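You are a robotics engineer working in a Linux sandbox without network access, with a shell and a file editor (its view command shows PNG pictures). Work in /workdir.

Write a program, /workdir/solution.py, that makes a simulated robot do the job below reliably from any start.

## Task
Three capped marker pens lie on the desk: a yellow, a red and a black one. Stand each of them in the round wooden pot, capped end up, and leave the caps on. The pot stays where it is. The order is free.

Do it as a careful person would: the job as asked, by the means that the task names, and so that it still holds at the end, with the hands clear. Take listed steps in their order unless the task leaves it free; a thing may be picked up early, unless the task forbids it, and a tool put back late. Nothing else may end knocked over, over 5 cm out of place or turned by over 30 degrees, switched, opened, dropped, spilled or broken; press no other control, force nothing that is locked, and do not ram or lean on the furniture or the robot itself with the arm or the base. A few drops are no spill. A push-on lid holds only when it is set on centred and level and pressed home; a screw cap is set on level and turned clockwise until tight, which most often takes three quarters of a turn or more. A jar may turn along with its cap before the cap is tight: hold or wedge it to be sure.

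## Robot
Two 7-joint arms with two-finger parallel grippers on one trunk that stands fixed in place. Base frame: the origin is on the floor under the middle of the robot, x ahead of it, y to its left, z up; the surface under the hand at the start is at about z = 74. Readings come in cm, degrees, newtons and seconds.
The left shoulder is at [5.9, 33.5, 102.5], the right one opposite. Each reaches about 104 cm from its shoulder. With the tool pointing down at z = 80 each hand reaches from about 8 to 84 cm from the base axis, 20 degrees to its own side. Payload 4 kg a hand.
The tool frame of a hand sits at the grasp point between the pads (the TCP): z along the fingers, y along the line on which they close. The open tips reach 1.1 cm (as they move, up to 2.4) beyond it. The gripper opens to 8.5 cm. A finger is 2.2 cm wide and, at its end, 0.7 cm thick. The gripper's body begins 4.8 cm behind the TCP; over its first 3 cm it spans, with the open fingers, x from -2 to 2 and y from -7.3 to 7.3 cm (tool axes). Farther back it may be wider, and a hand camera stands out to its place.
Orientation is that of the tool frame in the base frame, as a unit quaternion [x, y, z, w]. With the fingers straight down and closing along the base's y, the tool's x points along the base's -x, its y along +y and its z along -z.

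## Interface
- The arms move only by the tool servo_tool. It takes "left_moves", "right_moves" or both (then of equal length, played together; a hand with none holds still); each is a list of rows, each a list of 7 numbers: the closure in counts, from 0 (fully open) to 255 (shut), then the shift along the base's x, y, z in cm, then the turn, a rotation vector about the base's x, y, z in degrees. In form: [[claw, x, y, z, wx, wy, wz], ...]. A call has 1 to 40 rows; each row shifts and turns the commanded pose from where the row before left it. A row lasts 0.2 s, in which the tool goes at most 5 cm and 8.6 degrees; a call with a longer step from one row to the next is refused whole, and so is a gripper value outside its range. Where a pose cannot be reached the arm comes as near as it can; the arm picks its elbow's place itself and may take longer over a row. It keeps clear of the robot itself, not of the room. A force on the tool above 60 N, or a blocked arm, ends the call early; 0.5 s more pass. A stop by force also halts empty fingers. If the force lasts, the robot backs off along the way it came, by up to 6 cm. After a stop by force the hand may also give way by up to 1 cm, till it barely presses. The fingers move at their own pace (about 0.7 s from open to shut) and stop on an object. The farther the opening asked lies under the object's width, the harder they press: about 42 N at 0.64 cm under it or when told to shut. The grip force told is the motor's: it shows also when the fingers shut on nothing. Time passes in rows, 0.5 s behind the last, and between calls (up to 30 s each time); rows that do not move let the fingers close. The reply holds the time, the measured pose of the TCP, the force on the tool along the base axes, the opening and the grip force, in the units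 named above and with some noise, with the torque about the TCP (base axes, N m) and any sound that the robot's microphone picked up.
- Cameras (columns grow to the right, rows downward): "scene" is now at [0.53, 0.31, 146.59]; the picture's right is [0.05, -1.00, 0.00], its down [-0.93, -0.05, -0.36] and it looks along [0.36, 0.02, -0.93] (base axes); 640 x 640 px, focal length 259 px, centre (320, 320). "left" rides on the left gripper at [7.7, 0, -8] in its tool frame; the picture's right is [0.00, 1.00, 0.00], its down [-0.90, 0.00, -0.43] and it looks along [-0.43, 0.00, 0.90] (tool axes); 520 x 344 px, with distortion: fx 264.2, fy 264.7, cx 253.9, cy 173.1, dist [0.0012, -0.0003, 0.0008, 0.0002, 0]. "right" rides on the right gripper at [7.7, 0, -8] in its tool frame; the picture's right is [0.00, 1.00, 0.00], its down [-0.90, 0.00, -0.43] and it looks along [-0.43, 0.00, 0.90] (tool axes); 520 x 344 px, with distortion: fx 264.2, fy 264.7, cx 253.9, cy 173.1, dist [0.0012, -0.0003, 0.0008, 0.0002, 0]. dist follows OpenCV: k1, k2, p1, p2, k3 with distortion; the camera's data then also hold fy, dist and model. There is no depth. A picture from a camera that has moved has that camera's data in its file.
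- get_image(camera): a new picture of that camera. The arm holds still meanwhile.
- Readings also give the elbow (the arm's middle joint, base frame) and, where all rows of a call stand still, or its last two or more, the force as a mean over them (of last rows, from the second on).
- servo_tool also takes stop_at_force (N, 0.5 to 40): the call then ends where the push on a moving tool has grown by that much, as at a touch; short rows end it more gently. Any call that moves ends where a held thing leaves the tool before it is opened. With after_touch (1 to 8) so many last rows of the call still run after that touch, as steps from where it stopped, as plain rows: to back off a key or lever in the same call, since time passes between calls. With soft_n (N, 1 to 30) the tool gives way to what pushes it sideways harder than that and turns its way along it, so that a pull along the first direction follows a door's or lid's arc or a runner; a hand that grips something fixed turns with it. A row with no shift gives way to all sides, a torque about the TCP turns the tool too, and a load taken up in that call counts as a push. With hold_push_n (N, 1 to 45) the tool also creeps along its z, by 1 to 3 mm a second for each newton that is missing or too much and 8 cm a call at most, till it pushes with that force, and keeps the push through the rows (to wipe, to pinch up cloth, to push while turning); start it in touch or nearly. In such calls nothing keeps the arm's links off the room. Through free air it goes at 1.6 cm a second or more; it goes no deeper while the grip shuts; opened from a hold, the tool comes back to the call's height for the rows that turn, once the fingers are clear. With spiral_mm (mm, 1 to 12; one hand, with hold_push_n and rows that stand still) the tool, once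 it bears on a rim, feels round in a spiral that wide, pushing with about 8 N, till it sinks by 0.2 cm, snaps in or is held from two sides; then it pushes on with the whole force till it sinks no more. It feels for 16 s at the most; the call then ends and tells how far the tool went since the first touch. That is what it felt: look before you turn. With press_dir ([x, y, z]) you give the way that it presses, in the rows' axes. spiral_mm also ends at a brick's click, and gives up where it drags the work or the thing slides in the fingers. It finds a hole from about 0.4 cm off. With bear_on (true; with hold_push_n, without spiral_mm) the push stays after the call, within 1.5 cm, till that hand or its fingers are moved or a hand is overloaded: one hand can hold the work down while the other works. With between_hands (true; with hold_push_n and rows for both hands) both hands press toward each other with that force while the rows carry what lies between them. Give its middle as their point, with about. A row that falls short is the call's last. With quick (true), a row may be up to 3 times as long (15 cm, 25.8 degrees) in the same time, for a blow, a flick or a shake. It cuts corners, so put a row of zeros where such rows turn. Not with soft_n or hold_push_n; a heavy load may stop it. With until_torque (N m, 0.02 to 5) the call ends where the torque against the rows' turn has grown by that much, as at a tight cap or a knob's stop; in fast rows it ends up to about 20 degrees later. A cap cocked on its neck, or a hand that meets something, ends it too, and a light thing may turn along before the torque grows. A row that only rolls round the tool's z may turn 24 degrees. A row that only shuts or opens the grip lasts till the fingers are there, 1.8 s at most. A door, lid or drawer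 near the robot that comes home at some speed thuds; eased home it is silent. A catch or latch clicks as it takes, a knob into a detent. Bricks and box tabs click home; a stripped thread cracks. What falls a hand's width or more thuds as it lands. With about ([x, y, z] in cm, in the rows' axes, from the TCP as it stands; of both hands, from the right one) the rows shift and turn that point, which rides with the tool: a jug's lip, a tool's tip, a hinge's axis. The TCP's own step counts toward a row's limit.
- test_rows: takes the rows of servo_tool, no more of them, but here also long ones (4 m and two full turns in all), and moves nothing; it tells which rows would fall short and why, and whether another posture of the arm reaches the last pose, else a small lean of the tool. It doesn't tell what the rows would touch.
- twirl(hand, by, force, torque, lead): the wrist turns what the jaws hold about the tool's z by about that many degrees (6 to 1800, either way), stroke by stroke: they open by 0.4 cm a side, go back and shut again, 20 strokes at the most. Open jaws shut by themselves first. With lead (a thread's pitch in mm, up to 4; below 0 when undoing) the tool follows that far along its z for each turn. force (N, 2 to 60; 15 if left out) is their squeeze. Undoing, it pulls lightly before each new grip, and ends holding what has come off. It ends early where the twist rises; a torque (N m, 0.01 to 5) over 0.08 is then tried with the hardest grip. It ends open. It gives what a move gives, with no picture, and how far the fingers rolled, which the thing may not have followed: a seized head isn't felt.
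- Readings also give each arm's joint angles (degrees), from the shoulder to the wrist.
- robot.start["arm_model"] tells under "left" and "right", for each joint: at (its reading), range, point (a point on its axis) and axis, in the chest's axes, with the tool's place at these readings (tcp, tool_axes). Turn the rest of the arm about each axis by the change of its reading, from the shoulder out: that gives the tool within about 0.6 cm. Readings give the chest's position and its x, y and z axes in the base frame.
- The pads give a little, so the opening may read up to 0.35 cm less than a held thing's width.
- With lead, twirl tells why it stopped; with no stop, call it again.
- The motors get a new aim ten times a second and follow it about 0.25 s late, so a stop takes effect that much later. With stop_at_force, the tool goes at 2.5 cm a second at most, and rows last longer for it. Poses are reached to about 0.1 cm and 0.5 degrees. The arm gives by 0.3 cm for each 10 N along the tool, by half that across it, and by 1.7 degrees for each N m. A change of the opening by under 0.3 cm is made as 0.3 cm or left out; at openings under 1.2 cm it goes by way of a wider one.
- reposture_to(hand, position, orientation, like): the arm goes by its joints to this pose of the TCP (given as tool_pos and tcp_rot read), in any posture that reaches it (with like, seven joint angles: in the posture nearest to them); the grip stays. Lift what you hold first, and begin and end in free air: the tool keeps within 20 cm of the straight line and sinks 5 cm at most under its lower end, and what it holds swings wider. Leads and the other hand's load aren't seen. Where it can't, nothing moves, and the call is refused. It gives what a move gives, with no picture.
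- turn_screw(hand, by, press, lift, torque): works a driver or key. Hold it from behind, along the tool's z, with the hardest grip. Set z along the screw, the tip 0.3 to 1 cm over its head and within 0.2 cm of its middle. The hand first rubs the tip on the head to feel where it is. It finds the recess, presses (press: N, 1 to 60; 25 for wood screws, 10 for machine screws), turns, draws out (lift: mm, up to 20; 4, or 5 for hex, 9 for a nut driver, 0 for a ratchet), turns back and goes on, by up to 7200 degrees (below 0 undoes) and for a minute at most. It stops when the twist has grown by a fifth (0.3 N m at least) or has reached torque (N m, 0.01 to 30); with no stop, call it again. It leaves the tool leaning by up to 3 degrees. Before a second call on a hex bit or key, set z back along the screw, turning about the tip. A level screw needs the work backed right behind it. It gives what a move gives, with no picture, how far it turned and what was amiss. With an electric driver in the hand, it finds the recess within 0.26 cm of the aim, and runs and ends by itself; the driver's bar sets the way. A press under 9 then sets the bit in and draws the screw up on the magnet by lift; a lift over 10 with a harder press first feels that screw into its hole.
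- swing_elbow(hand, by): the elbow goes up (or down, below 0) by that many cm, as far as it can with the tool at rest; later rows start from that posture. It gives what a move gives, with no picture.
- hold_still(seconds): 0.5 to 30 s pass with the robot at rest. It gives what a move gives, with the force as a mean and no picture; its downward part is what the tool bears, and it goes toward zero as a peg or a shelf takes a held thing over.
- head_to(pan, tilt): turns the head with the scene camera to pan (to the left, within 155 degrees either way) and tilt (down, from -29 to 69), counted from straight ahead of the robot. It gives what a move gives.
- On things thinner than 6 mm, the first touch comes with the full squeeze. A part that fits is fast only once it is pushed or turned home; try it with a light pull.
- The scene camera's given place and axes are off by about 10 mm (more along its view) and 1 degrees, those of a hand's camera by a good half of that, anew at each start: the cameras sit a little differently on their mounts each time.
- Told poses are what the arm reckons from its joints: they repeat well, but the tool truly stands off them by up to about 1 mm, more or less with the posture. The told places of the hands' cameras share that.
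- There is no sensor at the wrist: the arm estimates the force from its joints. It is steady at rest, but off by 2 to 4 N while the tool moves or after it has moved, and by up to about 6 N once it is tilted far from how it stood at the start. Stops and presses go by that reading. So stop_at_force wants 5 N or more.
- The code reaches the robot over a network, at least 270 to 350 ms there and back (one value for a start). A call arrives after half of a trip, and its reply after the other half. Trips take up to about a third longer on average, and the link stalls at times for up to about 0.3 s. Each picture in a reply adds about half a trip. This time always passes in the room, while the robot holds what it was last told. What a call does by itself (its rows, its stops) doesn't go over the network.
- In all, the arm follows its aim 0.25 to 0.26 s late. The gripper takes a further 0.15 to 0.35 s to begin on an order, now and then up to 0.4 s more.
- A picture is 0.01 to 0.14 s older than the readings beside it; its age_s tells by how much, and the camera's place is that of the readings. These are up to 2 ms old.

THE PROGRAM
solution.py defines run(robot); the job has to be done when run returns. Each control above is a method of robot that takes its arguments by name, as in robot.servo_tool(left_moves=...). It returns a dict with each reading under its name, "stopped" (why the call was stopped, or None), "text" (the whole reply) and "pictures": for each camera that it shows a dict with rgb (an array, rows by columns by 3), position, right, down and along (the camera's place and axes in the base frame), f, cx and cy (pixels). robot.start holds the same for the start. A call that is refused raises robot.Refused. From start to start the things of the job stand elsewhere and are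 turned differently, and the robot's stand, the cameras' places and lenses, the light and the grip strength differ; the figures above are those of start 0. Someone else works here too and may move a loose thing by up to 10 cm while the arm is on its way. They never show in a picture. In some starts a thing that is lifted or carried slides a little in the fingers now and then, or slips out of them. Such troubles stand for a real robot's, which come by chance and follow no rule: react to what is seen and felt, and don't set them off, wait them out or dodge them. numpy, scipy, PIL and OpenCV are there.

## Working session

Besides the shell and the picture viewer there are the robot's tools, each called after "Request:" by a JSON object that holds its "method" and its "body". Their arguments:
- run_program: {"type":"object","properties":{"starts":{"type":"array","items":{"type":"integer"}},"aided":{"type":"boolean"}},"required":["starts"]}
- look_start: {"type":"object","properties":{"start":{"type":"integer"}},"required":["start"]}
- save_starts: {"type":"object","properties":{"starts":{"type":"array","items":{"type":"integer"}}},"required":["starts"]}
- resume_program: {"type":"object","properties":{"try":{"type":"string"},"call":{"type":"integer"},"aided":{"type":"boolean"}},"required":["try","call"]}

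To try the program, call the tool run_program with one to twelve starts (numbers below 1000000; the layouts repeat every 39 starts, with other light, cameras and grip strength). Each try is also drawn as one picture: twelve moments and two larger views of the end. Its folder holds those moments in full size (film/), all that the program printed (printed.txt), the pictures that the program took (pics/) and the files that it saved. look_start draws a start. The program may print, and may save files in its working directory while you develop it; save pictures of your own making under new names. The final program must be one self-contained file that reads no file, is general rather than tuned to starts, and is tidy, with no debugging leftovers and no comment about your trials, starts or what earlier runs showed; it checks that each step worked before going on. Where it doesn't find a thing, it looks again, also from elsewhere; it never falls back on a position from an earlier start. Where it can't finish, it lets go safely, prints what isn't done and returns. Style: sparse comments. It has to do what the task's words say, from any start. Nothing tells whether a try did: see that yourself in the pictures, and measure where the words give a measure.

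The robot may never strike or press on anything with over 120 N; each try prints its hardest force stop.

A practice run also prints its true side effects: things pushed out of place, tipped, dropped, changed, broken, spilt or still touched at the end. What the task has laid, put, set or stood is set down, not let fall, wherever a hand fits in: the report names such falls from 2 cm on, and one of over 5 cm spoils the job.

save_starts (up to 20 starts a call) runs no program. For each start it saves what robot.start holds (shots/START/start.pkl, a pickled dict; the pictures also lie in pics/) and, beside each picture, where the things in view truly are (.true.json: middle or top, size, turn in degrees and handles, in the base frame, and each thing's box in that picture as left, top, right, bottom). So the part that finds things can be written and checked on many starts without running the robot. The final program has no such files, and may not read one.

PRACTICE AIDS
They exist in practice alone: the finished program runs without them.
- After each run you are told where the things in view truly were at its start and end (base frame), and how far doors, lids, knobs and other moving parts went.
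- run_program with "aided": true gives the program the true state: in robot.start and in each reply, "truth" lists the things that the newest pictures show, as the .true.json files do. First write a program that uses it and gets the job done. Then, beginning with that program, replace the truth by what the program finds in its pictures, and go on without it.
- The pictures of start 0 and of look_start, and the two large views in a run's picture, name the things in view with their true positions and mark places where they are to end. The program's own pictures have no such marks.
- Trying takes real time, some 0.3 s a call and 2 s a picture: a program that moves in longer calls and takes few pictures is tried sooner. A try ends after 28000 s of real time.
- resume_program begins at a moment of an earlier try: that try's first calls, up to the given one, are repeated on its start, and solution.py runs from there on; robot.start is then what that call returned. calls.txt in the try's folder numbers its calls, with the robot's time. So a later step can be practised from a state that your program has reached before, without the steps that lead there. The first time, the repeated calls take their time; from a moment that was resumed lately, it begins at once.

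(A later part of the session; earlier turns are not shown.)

View /workdir/v/a.png

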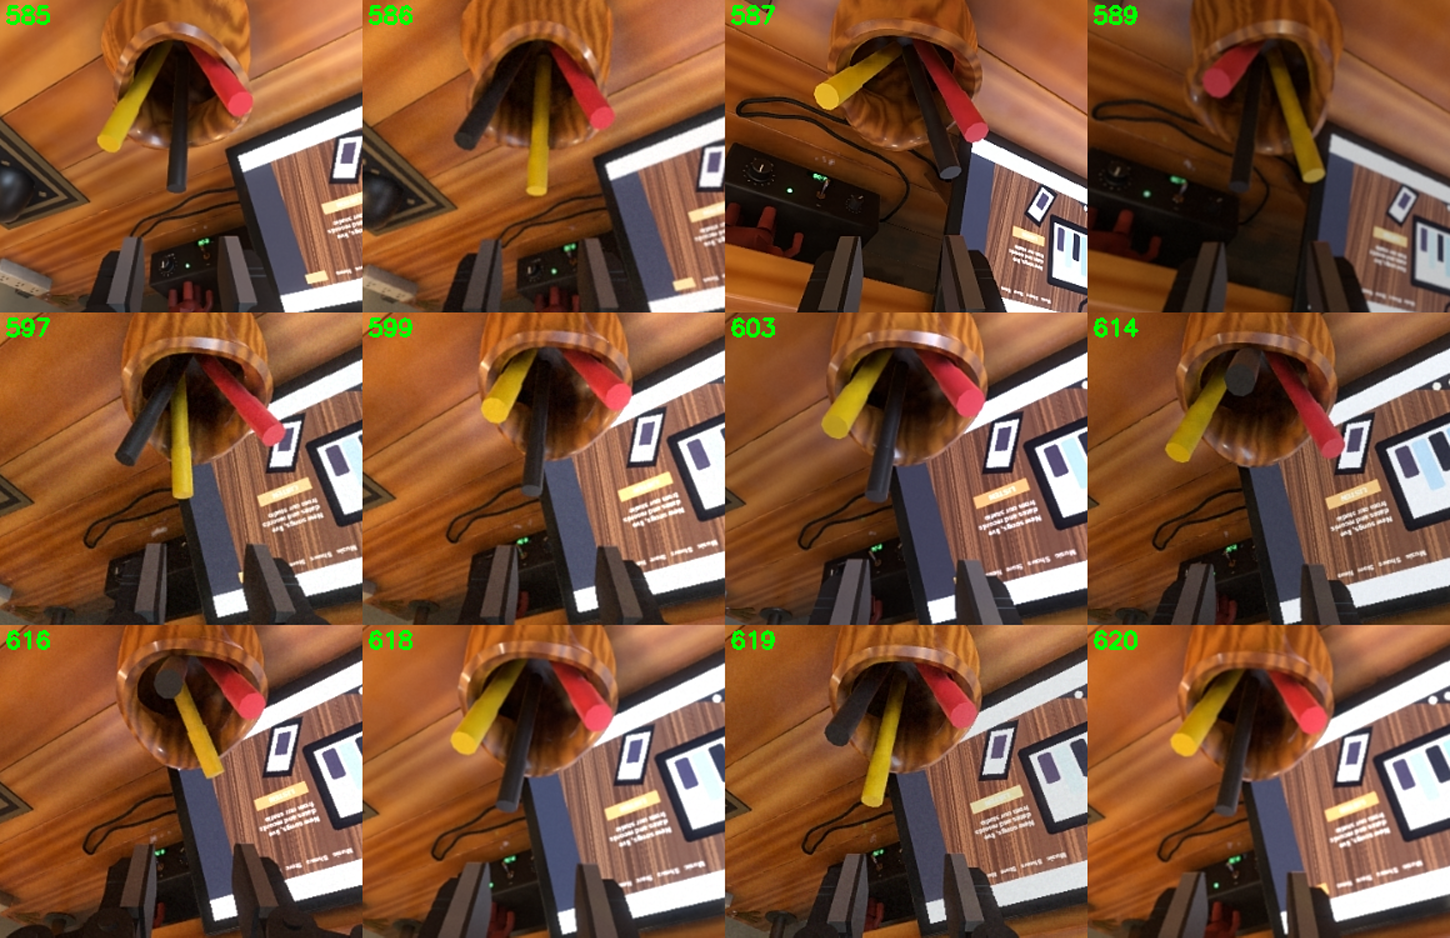

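```bash
cd /workdir && cmp solution.py cand_v4.py && echo same && wc -l solution.py && ls runs | tail -15 && cat runs/027_*616*/printed.txt 2>/dev/null | head -50
```

```text
same
1500 solution.py
026_start542
026_start546
026_start549
027_start585
027_start586
027_start587
027_start589
027_start597
027_start599
027_start603
027_start614
027_start616
027_start618
027_start619
027_start620
the right arm finds no clear way; looking again
all three pens stand in the pot
```

```bash
cd /workdir && sed -n 1,420p solution.py
```

```text
"""Stand the three capped marker pens in the wooden pot, capped end up.

Lengths are in cm and angles in degrees, in the robot's base frame unless named otherwise.
"""
import warnings
from collections import Counter
from contextlib import suppress
from dataclasses import dataclass, replace
from functools import cached_property
from itertools import combinations, product

import cv2
import numpy as np
from scipy import ndimage
from scipy.optimize import least_squares
from scipy.spatial.transform import Rotation

warnings.filterwarnings("ignore", message="Gimbal lock|All-NaN")

PIXEL_OFFSET = 0.5
HEAD = (0.0, 58.0)
OPEN_GAP, GAP_PER_COUNT = 8.68, 0.0344
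DESK = 74.0
UP = np.array([0.0, 0.0, 1.0])

COLOURS = ("black", "red", "yellow")
PEN_LENGTH, CAP_LENGTH = 14.0, 4.0
BODY_RADIUS, CAP_RADIUS = 0.67, 0.8
PEN_Z, PEN_SPHERES = DESK + 0.75, 10

POT_FLOOR, POT_TOP = DESK + 1.2, DESK + 10.3
POT_BELLY, POT_RIM = 6.7, 5.6


def unit(v):
    v = np.asarray(v, float)
    return v / np.linalg.norm(v, axis=-1, keepdims=True)


def heading(angle):
    return np.array([np.cos(np.radians(angle)), np.sin(np.radians(angle)), 0.0])


def bearing(v):
    return np.degrees(np.arctan2(v[1], v[0]))


def wrap(angle):
    return (angle + 180.0) % 360.0 - 180.0


def ramp(value, nought, one):
    return np.clip((value - nought) / (one - nought), 0, 1)


def turn(vector):
    return Rotation.from_rotvec(vector, degrees=True).as_matrix()


def turn_between(start, end):
    return Rotation.from_matrix(end @ start.T).as_rotvec(degrees=True)


def attitude(lean, toward, roll=0.0):
    """Tool axes with the fingers leaning from straight down toward a bearing; unrolled, the camera is underneath."""
    down = np.diag([-1.0, 1.0, -1.0])
    return turn(UP * toward) @ turn([0.0, -lean, 0.0]) @ down @ turn(UP * roll)


def level_grid(low, high, cell, z=DESK):
    """Points of a level rectangle, rows along x and columns along y."""
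    x, y = np.meshgrid(np.arange(low[0], high[0], cell), np.arange(low[1], high[1], cell), indexing="ij")
    return np.stack([x, y, np.full_like(x, z)], axis=-1)


CELL, TALLEST, NEAREST_FRONT = 0.5, 21.0, 22.5
SHELF_DEPTH, UNDER_SHELF = 35.5, 12.0
GRID = level_grid((10.0, -65.0), (76.0, 65.0), CELL)


class Trouble(Exception):
    """A step did not work out; the job goes on from a fresh look at the desk."""


class Lost(Trouble):
    """Something cannot be found; the job goes on from a new survey of the desk."""


class NoWay(Trouble):
    """An arm cannot get to a pose."""


class Refusal(Trouble):
    """The robot has refused a call."""


class Kinematics:
    """One arm's geometry, from the model that the robot reports."""

    def __init__(self, start, side):
        model = start["arm_model"][side]
        origin, axes = np.array(start["chest position"]), np.array(start["chest axes"])
        self.at = np.array(model["at"])
        self.low, self.high = np.array(model["range"]).T
        self.points = origin + np.array(model["point"]) @ axes
        self.axes = unit(np.array(model["axis"]) @ axes)
        self.tcp = origin + np.array(model["tcp"]) @ axes
        self.rot = Rotation.from_matrix((np.array(model["tool_axes"]) @ axes).T).as_matrix()
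        self.outward = np.sign(self.points[1, 1])
        tcp, self.rot_zero, points, axes = self.forward(np.zeros(7))
        self.signs = np.sign(axes.sum(axis=1))
        self.shoulder = points[1]
        self.upper, self.fore, self.hand = np.diff([*points[1::2, 2], tcp[2]])

    def forward(self, joints):
        """TCP, tool axes, and each joint's place and axis."""
        steps = turn(self.axes * (joints - self.at)[:, None])
        rot, shift, points, axes = np.eye(3), np.zeros(3), [], []
        for step, point, axis in zip(steps, self.points, self.axes):
            points.append(rot @ point + shift)
            axes.append(rot @ axis)
            rot = rot @ step
            shift = points[-1] - rot @ point
        return rot @ self.tcp + shift, rot @ self.rot, np.array(points), np.array(axes)

    def refine(self, joints, pos, rot):
        """The joint angles next to these that reach the pose."""
        for _ in range(40):
            tcp, axes_now, points, axes = self.forward(joints)
            error = np.r_[(pos - tcp) / 30, np.radians(turn_between(axes_now, rot))]
            if np.linalg.norm(error) < 5e-4:
                return joints
            jac = np.vstack([np.cross(axes, tcp - points).T / 30, axes.T])
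            step = jac.T @ np.linalg.solve(jac @ jac.T + 1e-3 * np.eye(6), error)
            joints = joints + np.degrees(step) * min(1.0, 0.25 / np.abs(step).max())
        return None

    def room(self, joints):
        return np.minimum(joints - self.low, self.high - joints).min(axis=-1)

    def postures(self, pos, rot, near=None):
        """(cost, joints) of the elbow-up postures that reach a pose, best first."""
        wrist = pos - self.hand * rot[:, 2]
        span = np.linalg.norm(wrist - self.shoulder)
        if span > self.upper + self.fore - 1.5 or span < 15:
            return []
        line = (wrist - self.shoulder) / span
        along = (span ** 2 + self.upper ** 2 - self.fore ** 2) / (2 * span)
        top = unit(UP - line * line[2])
        side = np.cross(top, line) * self.outward
        swivel = np.arange(-40.0, 61.0, 10.0)
        ring = np.outer(np.cos(np.radians(swivel)), top) + np.outer(np.sin(np.radians(swivel)), side)
        elbow = self.shoulder + along * line + np.sqrt(self.upper ** 2 - along ** 2) * ring
        upper, fore = unit(elbow - self.shoulder), unit(wrist - elbow)
        hinge = unit(np.cross(upper, fore))
        first = np.stack([np.cross(hinge, upper), hinge, upper], axis=2)
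        rest = np.stack([np.cross(hinge, fore), hinge, fore], axis=1) @ rot @ self.rot_zero.T
        joints = self.signs * np.c_[Rotation.from_matrix(first).as_euler("ZYZ", degrees=True),
                                    np.degrees(np.arccos((upper * fore).sum(axis=1))),
                                    Rotation.from_matrix(rest).as_euler("ZYZ", degrees=True)]
        room = self.room(joints)
        cost = (((swivel - 10) / 40) ** 2 + (np.maximum(0, 20 - room) / 12) ** 2
                + (np.maximum(0, 30 - joints[:, 5]) / 12) ** 2 + (np.maximum(0, 20 - joints[:, 1]) / 10) ** 2)
        if near is not None:
            cost += ((joints - near) ** 2).sum(axis=1) / 150 ** 2
        beside = elbow[:, 1] * self.outward
        fine = (room > 5) & (beside < 62) & (np.hypot(elbow[:, 0], elbow[:, 1]) > 22) & (elbow[:, 2] > DESK + 35)
        return [(cost[i], joints[i]) for i in np.argsort(cost) if fine[i]]


@dataclass
class Pen:
    """A pen by its tail end and the unit vector from there to its cap."""
    colour: str
    tail: np.ndarray
    axis: np.ndarray
    cap_seen: bool = True

    def at(self, distance):
        return self.tail + np.multiply.outer(distance, self.axis)

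    @property
    def middle(self):
        return self.at(PEN_LENGTH / 2)

    def in_frame(self, pos, rot):
        return Pen(self.colour, (self.tail - pos) @ rot, self.axis @ rot)

    def from_frame(self, pos, rot):
        return Pen(self.colour, pos + rot @ self.tail, rot @ self.axis)

    def spheres(self):
        return np.c_[self.at(np.linspace(0.7, PEN_LENGTH - 0.7, PEN_SPHERES)), np.full(PEN_SPHERES, CAP_RADIUS)]

    def distance(self, points):
        along = np.clip((points - self.tail) @ self.axis, 0.5, PEN_LENGTH - 0.5)
        return np.linalg.norm(points - self.at(along), axis=-1) - CAP_RADIUS

    def reversed(self):
        return Pen(self.colour, self.at(PEN_LENGTH), -self.axis)

    def pointing_like(self, other):
        return self if self.axis @ other.axis >= 0 else self.reversed()

    def away(self, other):
        return np.linalg.norm(self.middle - other.middle)

    def apart(self, other):
        ends = np.array([0.0, PEN_LENGTH])
        return np.linalg.norm(self.at(ends) - other.at(ends), axis=1).max()


def lying(colour, middle, angle):
    return Pen(colour, np.r_[middle[:2], PEN_Z] - heading(angle) * PEN_LENGTH / 2, heading(angle))


def hand_spheres(gap):
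    """The hand and wrist as spheres (x, y, z, radius) in the tool frame; the first four are the fingertips."""
    half = gap / 2
    sided = [(-0.55, half + 0.5, 1.8, 0.6), (0.55, half + 0.5, 1.8, 0.6), (-0.45, half + 0.6, 0.6, 0.8),
             (0.45, half + 0.6, 0.6, 0.8), (0, half + 1.3, -1.0, 1.4), (0, half + 2.3, -2.6, 1.3),
             (0, half / 2 + 4.2, -4.5, 1.2), (0, 6.0, -6.4, 1.1), (-0.8, half + 0.8, -4.0, 1.4),
             (0.8, half + 0.8, -4.0, 1.4), (0, 2.4, -7.5, 2.4), (5.7, 3.0, -14.5, 2.2)]
    middle = [(0, 0, -11.8, 4.3), (0, 0, -15.5, 4.2), (0, 0, -20, 4.3), (0, 0, -25, 4.8), (0, 0, -31, 5.8),
              (-4.3, 0, -9.7, 2.3), (8.2, 0, -9.1, 2.1), (5.5, 0, -10.5, 1.5), (5.7, 0, -14.5, 2.2)]
    return np.array([(x, side * y, z, r) for x, y, z, r in sided for side in (-1, 1)] + middle, float)


def carried(spheres, pos, rot):
    return np.c_[pos + spheres[:, :3] @ rot.T, spheres[:, 3]]


def from_cylinder(points, centre, radius, top):
    out = np.linalg.norm(points[..., :2] - centre[:2], axis=-1) - radius
    over = points[..., 2] - top
    return np.minimum(np.maximum(out, over), 0) + np.hypot(np.maximum(out, 0), np.maximum(over, 0))


class World:
    """What is known of the desk: the pot, the pens and a bound on the height of everything else."""

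    def __init__(self):
        self.pot = None
        self.lying = {}
        self.potted = {}
        self.over_pot = set()
        self.failures = Counter()
        self.height, self.bare = np.full(GRID.shape[:2], TALLEST), np.zeros(GRID.shape[:2], bool)
        self.add_map(self.height, self.bare)

    def add_map(self, height, bare):
        self.height, self.bare = np.minimum(self.height, height), self.bare | bare
        self.front = GRID[np.argmax(self.bare.mean(axis=1) > 0.3), 0, 0] if bare.any() else NEAREST_FRONT
        solid = self.height[..., None] > np.arange(CELL, TALLEST + 10, CELL)
        solid[GRID[..., 0] > self.front + SHELF_DEPTH, int(UNDER_SHELF / CELL):] = True
        self.field = (ndimage.distance_transform_edt(~solid) - ndimage.distance_transform_edt(solid)) * CELL
        self.inside = ndimage.distance_transform_edt(self.bare) * CELL

    def lookup(self, table, points):
        index = (points - GRID[0, 0] - UP * CELL)[..., :table.ndim] / CELL
        return ndimage.map_coordinates(table, np.moveaxis(index, -1, 0), order=1, mode="nearest")

    def has_room_for(self, pen):
        over = pen.at(np.linspace(1, PEN_LENGTH - 1, 7)) + UP
        return pen.middle[0] > self.front and np.median(self.lookup(self.field, over)) > -0.5

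    def doubt(self, pen):
        """Note that a pen may lie about there and needs a close look."""
        self.lying[pen.colour] = replace(lying(pen.colour, pen.middle, bearing(pen.axis)), cap_seen=False)

    def put(self, pen):
        self.potted[pen.colour] = pen
        self.over_pot.add(pen.colour)

    def lose(self, pen):
        """Note where a pen that has left the fingers is to be looked for first."""
        if pen.tail[2] > POT_TOP or np.linalg.norm((pen.tail - self.pot)[:2]) < POT_RIM:
            self.put(Pen(pen.colour, np.r_[self.pot[:2], POT_FLOOR], UP))
        else:
            self.doubt(pen)

    def from_pot(self, points):
        if self.pot is None:
            return np.full(points.shape[:-1], 99.0)
        return np.minimum(from_cylinder(points, self.pot, POT_BELLY, DESK + 6.5),
                          from_cylinder(points, self.pot, POT_RIM, POT_TOP))

    def clearance(self, spheres, skip=None, pot=True):
        """The least gap between spheres (last two axes) and all things but the desk and the pen `skip`."""
        points = spheres[..., :3]
        gap = self.lookup(self.field, points)
        if pot:
            gap = np.minimum(gap, self.from_pot(points))
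        for pen in (*self.lying.values(), *self.potted.values()):
            if pen.colour != skip:
                gap = np.minimum(gap, pen.distance(points))
        return (gap - spheres[..., 3]).min(axis=-1)


class View:
    """A picture with its camera; `mount` is the camera's shift and turn from where it is said to be."""

    def __init__(self, picture, camera):
        self.camera = camera
        self.rgb = np.ascontiguousarray(picture["rgb"], dtype=np.uint8)
        self.focal = np.array([picture["f"], picture.get("fy", picture["f"])], float)
        self.centre = np.array([picture["cx"], picture["cy"]], float) - PIXEL_OFFSET
        if picture.get("dist") is not None:
            matrix = np.array([[self.focal[0], 0, self.centre[0]], [0, self.focal[1], self.centre[1]], [0, 0, 1]])
            self.rgb = cv2.undistort(self.rgb, matrix, np.array(picture["dist"], float))
        self.told_pos = np.array(picture["position"], float)
        self.told_rot = Rotation.from_matrix(np.c_[picture["right"], picture["down"], picture["along"]]).as_matrix()
        self.clear = np.ones(self.rgb.shape[:2], np.uint8)
        self.compared = False
        self.place(np.zeros(6))

    def place(self, mount):
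        self.pos = self.told_pos + self.told_rot @ mount[:3]
        self.rot = self.told_rot @ turn(mount[3:])

    def project(self, points):
        local = (points - self.pos) @ self.rot
        return self.centre + self.focal * local[..., :2] / np.maximum(local[..., 2:], 1e-3)

    def rays(self, pixels):
        flat = (np.asarray(pixels, float) - self.centre) / self.focal
        return unit(np.concatenate([flat, np.ones_like(flat[..., :1])], axis=-1) @ self.rot.T)

    def on_level(self, pixels, z):
        rays = self.rays(pixels)
        return self.pos + rays * ((z - self.pos[2]) / rays[..., 2:])

    def sample(self, image, points, interpolation=cv2.INTER_LINEAR):
        """An image of this view, read at a 2-D array of points in space."""
        pixels = np.clip(self.project(points), -9, 9999).astype(np.float32)
        return cv2.remap(image, pixels, None, interpolation)

    def sees(self, points):
        return self.sample(self.clear, points, cv2.INTER_NEAREST) > 0

    def hide(self, margin):
        """Mark the parts of the picture that the robot itself covers."""
        self.clear = np.zeros(self.rgb.shape[:2], np.uint8)
        self.clear[2:-2, 2:-2] = 1
        ring = np.linspace(0, 2 * np.pi, 12, endpoint=False)
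        for *centre, radius in self.body + [0, 0, 0, margin]:
            line = centre - self.pos
            if line @ self.rot[:, 2] > radius + 1.0:
                across = unit(np.cross(line, self.rot[:, 0]))
                rim = np.outer(np.cos(ring), across) + np.outer(np.sin(ring), np.cross(unit(line), across))
                cv2.fillConvexPoly(self.clear, self.project(centre + rim * radius * 1.15).astype(np.int32), 0)

    @cached_property
    def features(self):
        grey = cv2.cvtColor(self.rgb, cv2.COLOR_RGB2GRAY)
        points, looks = cv2.SIFT_create(contrastThreshold=0.015).detectAndCompute(grey, self.clear)
        return np.array([point.pt for point in points]) - 0.25, np.sqrt(looks / looks.sum(axis=1, keepdims=True))

    @cached_property
    def tones(self):
        """For each pixel, how much it looks like each pen and like wood (0 to 1), and measures of its colour."""
        smooth = cv2.GaussianBlur(self.rgb.astype(np.float32), (0, 0), 0.5)
        red, green, blue = np.moveaxis(smooth, 2, 0)
        hue = (green - blue) / np.maximum(red - blue, 8)
        vivid = (red - np.minimum(green, blue)) / (red + 8)
        typical = (hue > 0.25) & (hue < 0.62) & (vivid > 0.45) & (red > 90)
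        wood_hue, wood_light = (np.median(hue[typical]), np.median(red[typical])) if typical.any() else (0.4, 190.0)
        hue, light = hue - float(wood_hue), red / float(wood_light)
        return {"yellow": ramp(hue, 0.14, 0.26) * ramp(vivid, 0.42, 0.56) * ramp(light, 0.3, 0.45),
                "red": ramp(hue + float(wood_hue), 0.22, 0.1) * ramp(vivid, 0.42, 0.56) * ramp(light, 0.25, 0.4),
                "black": ramp(light, 0.62, 0.42) * ramp(vivid, 0.72, 0.55),
                "wood": ramp(np.abs(hue), 0.26, 0.18) * ramp(vivid + 0.2 * np.minimum(light, 1), 0.62, 0.72),
                "light": light, "vivid": vivid, "contrast": np.sqrt(smooth), "shade": np.log(green + 12),
                "warmth": np.log((red + 4) / (blue + 4))}


def meet(pos_a, rays_a, pos_b, rays_b):
    """Where two bundles of rays come closest, and the angle in radians by which they miss."""
    cos = (rays_a * rays_b).sum(axis=-1)
    base = pos_b - pos_a
    on_a, on_b = (rays_a * base).sum(axis=-1), (rays_b * base).sum(axis=-1)
    spread = np.maximum(1 - cos ** 2, 1e-6)
    far_a, far_b = (on_a - cos * on_b) / spread, (cos * on_a - on_b) / spread
    miss = (np.cross(rays_a, rays_b) * base).sum(axis=-1) / np.sqrt(spread)
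    middle = (pos_a + far_a[..., None] * rays_a + pos_b + far_b[..., None] * rays_b) / 2
    return middle, miss / np.maximum(np.hypot(far_a, far_b), 1.0)


def matches(one, other):
    """Pixels of two views that seem to show the same spots on or over the desk."""
    pairs = cv2.BFMatcher().knnMatch(one.features[1], other.features[1], k=2)
    index = np.array([(a.queryIdx, a.trainIdx) for a, b in pairs if a.distance < 0.8 * b.distance], int).reshape(-1, 2)
    here, there = one.features[0][index[:, 0]], other.features[0][index[:, 1]]
    spots, miss = meet(one.pos, one.rays(here), other.pos, other.rays(there))
    fair = (np.abs(miss) < 0.05) & (spots[:, 2] > DESK - 6) & (spots[:, 2] < DESK + 24)
    return one, here[fair], other, there[fair]


def calibrate(views, known, slack):
    """The mount of one camera at which its views agree with each other and with views that are placed already."""
    pairs = [matches(view, other) for i, view in enumerate(views) for other in views[:i] + known]

    def misses(mount):
        for view in views:
            view.place(mount)
        angles = [meet(a.pos, a.rays(here), b.pos, b.rays(there))[1] for a, here, b, there in pairs]
        return np.r_[np.concatenate(angles) * 260, mount / slack * 0.3]

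    mount = np.zeros(6)
    for scale in (3.0, 1.0, 0.5):
        mount = least_squares(misses, mount, loss="cauchy", f_scale=scale).x
    if (np.abs(misses(mount)) < 1).sum() < 40:
        raise Trouble(f"the {views[0].camera} camera sees too little to be calibrated")
    return mount


FINE = 0.25


def radii(reach, cell=FINE):
```

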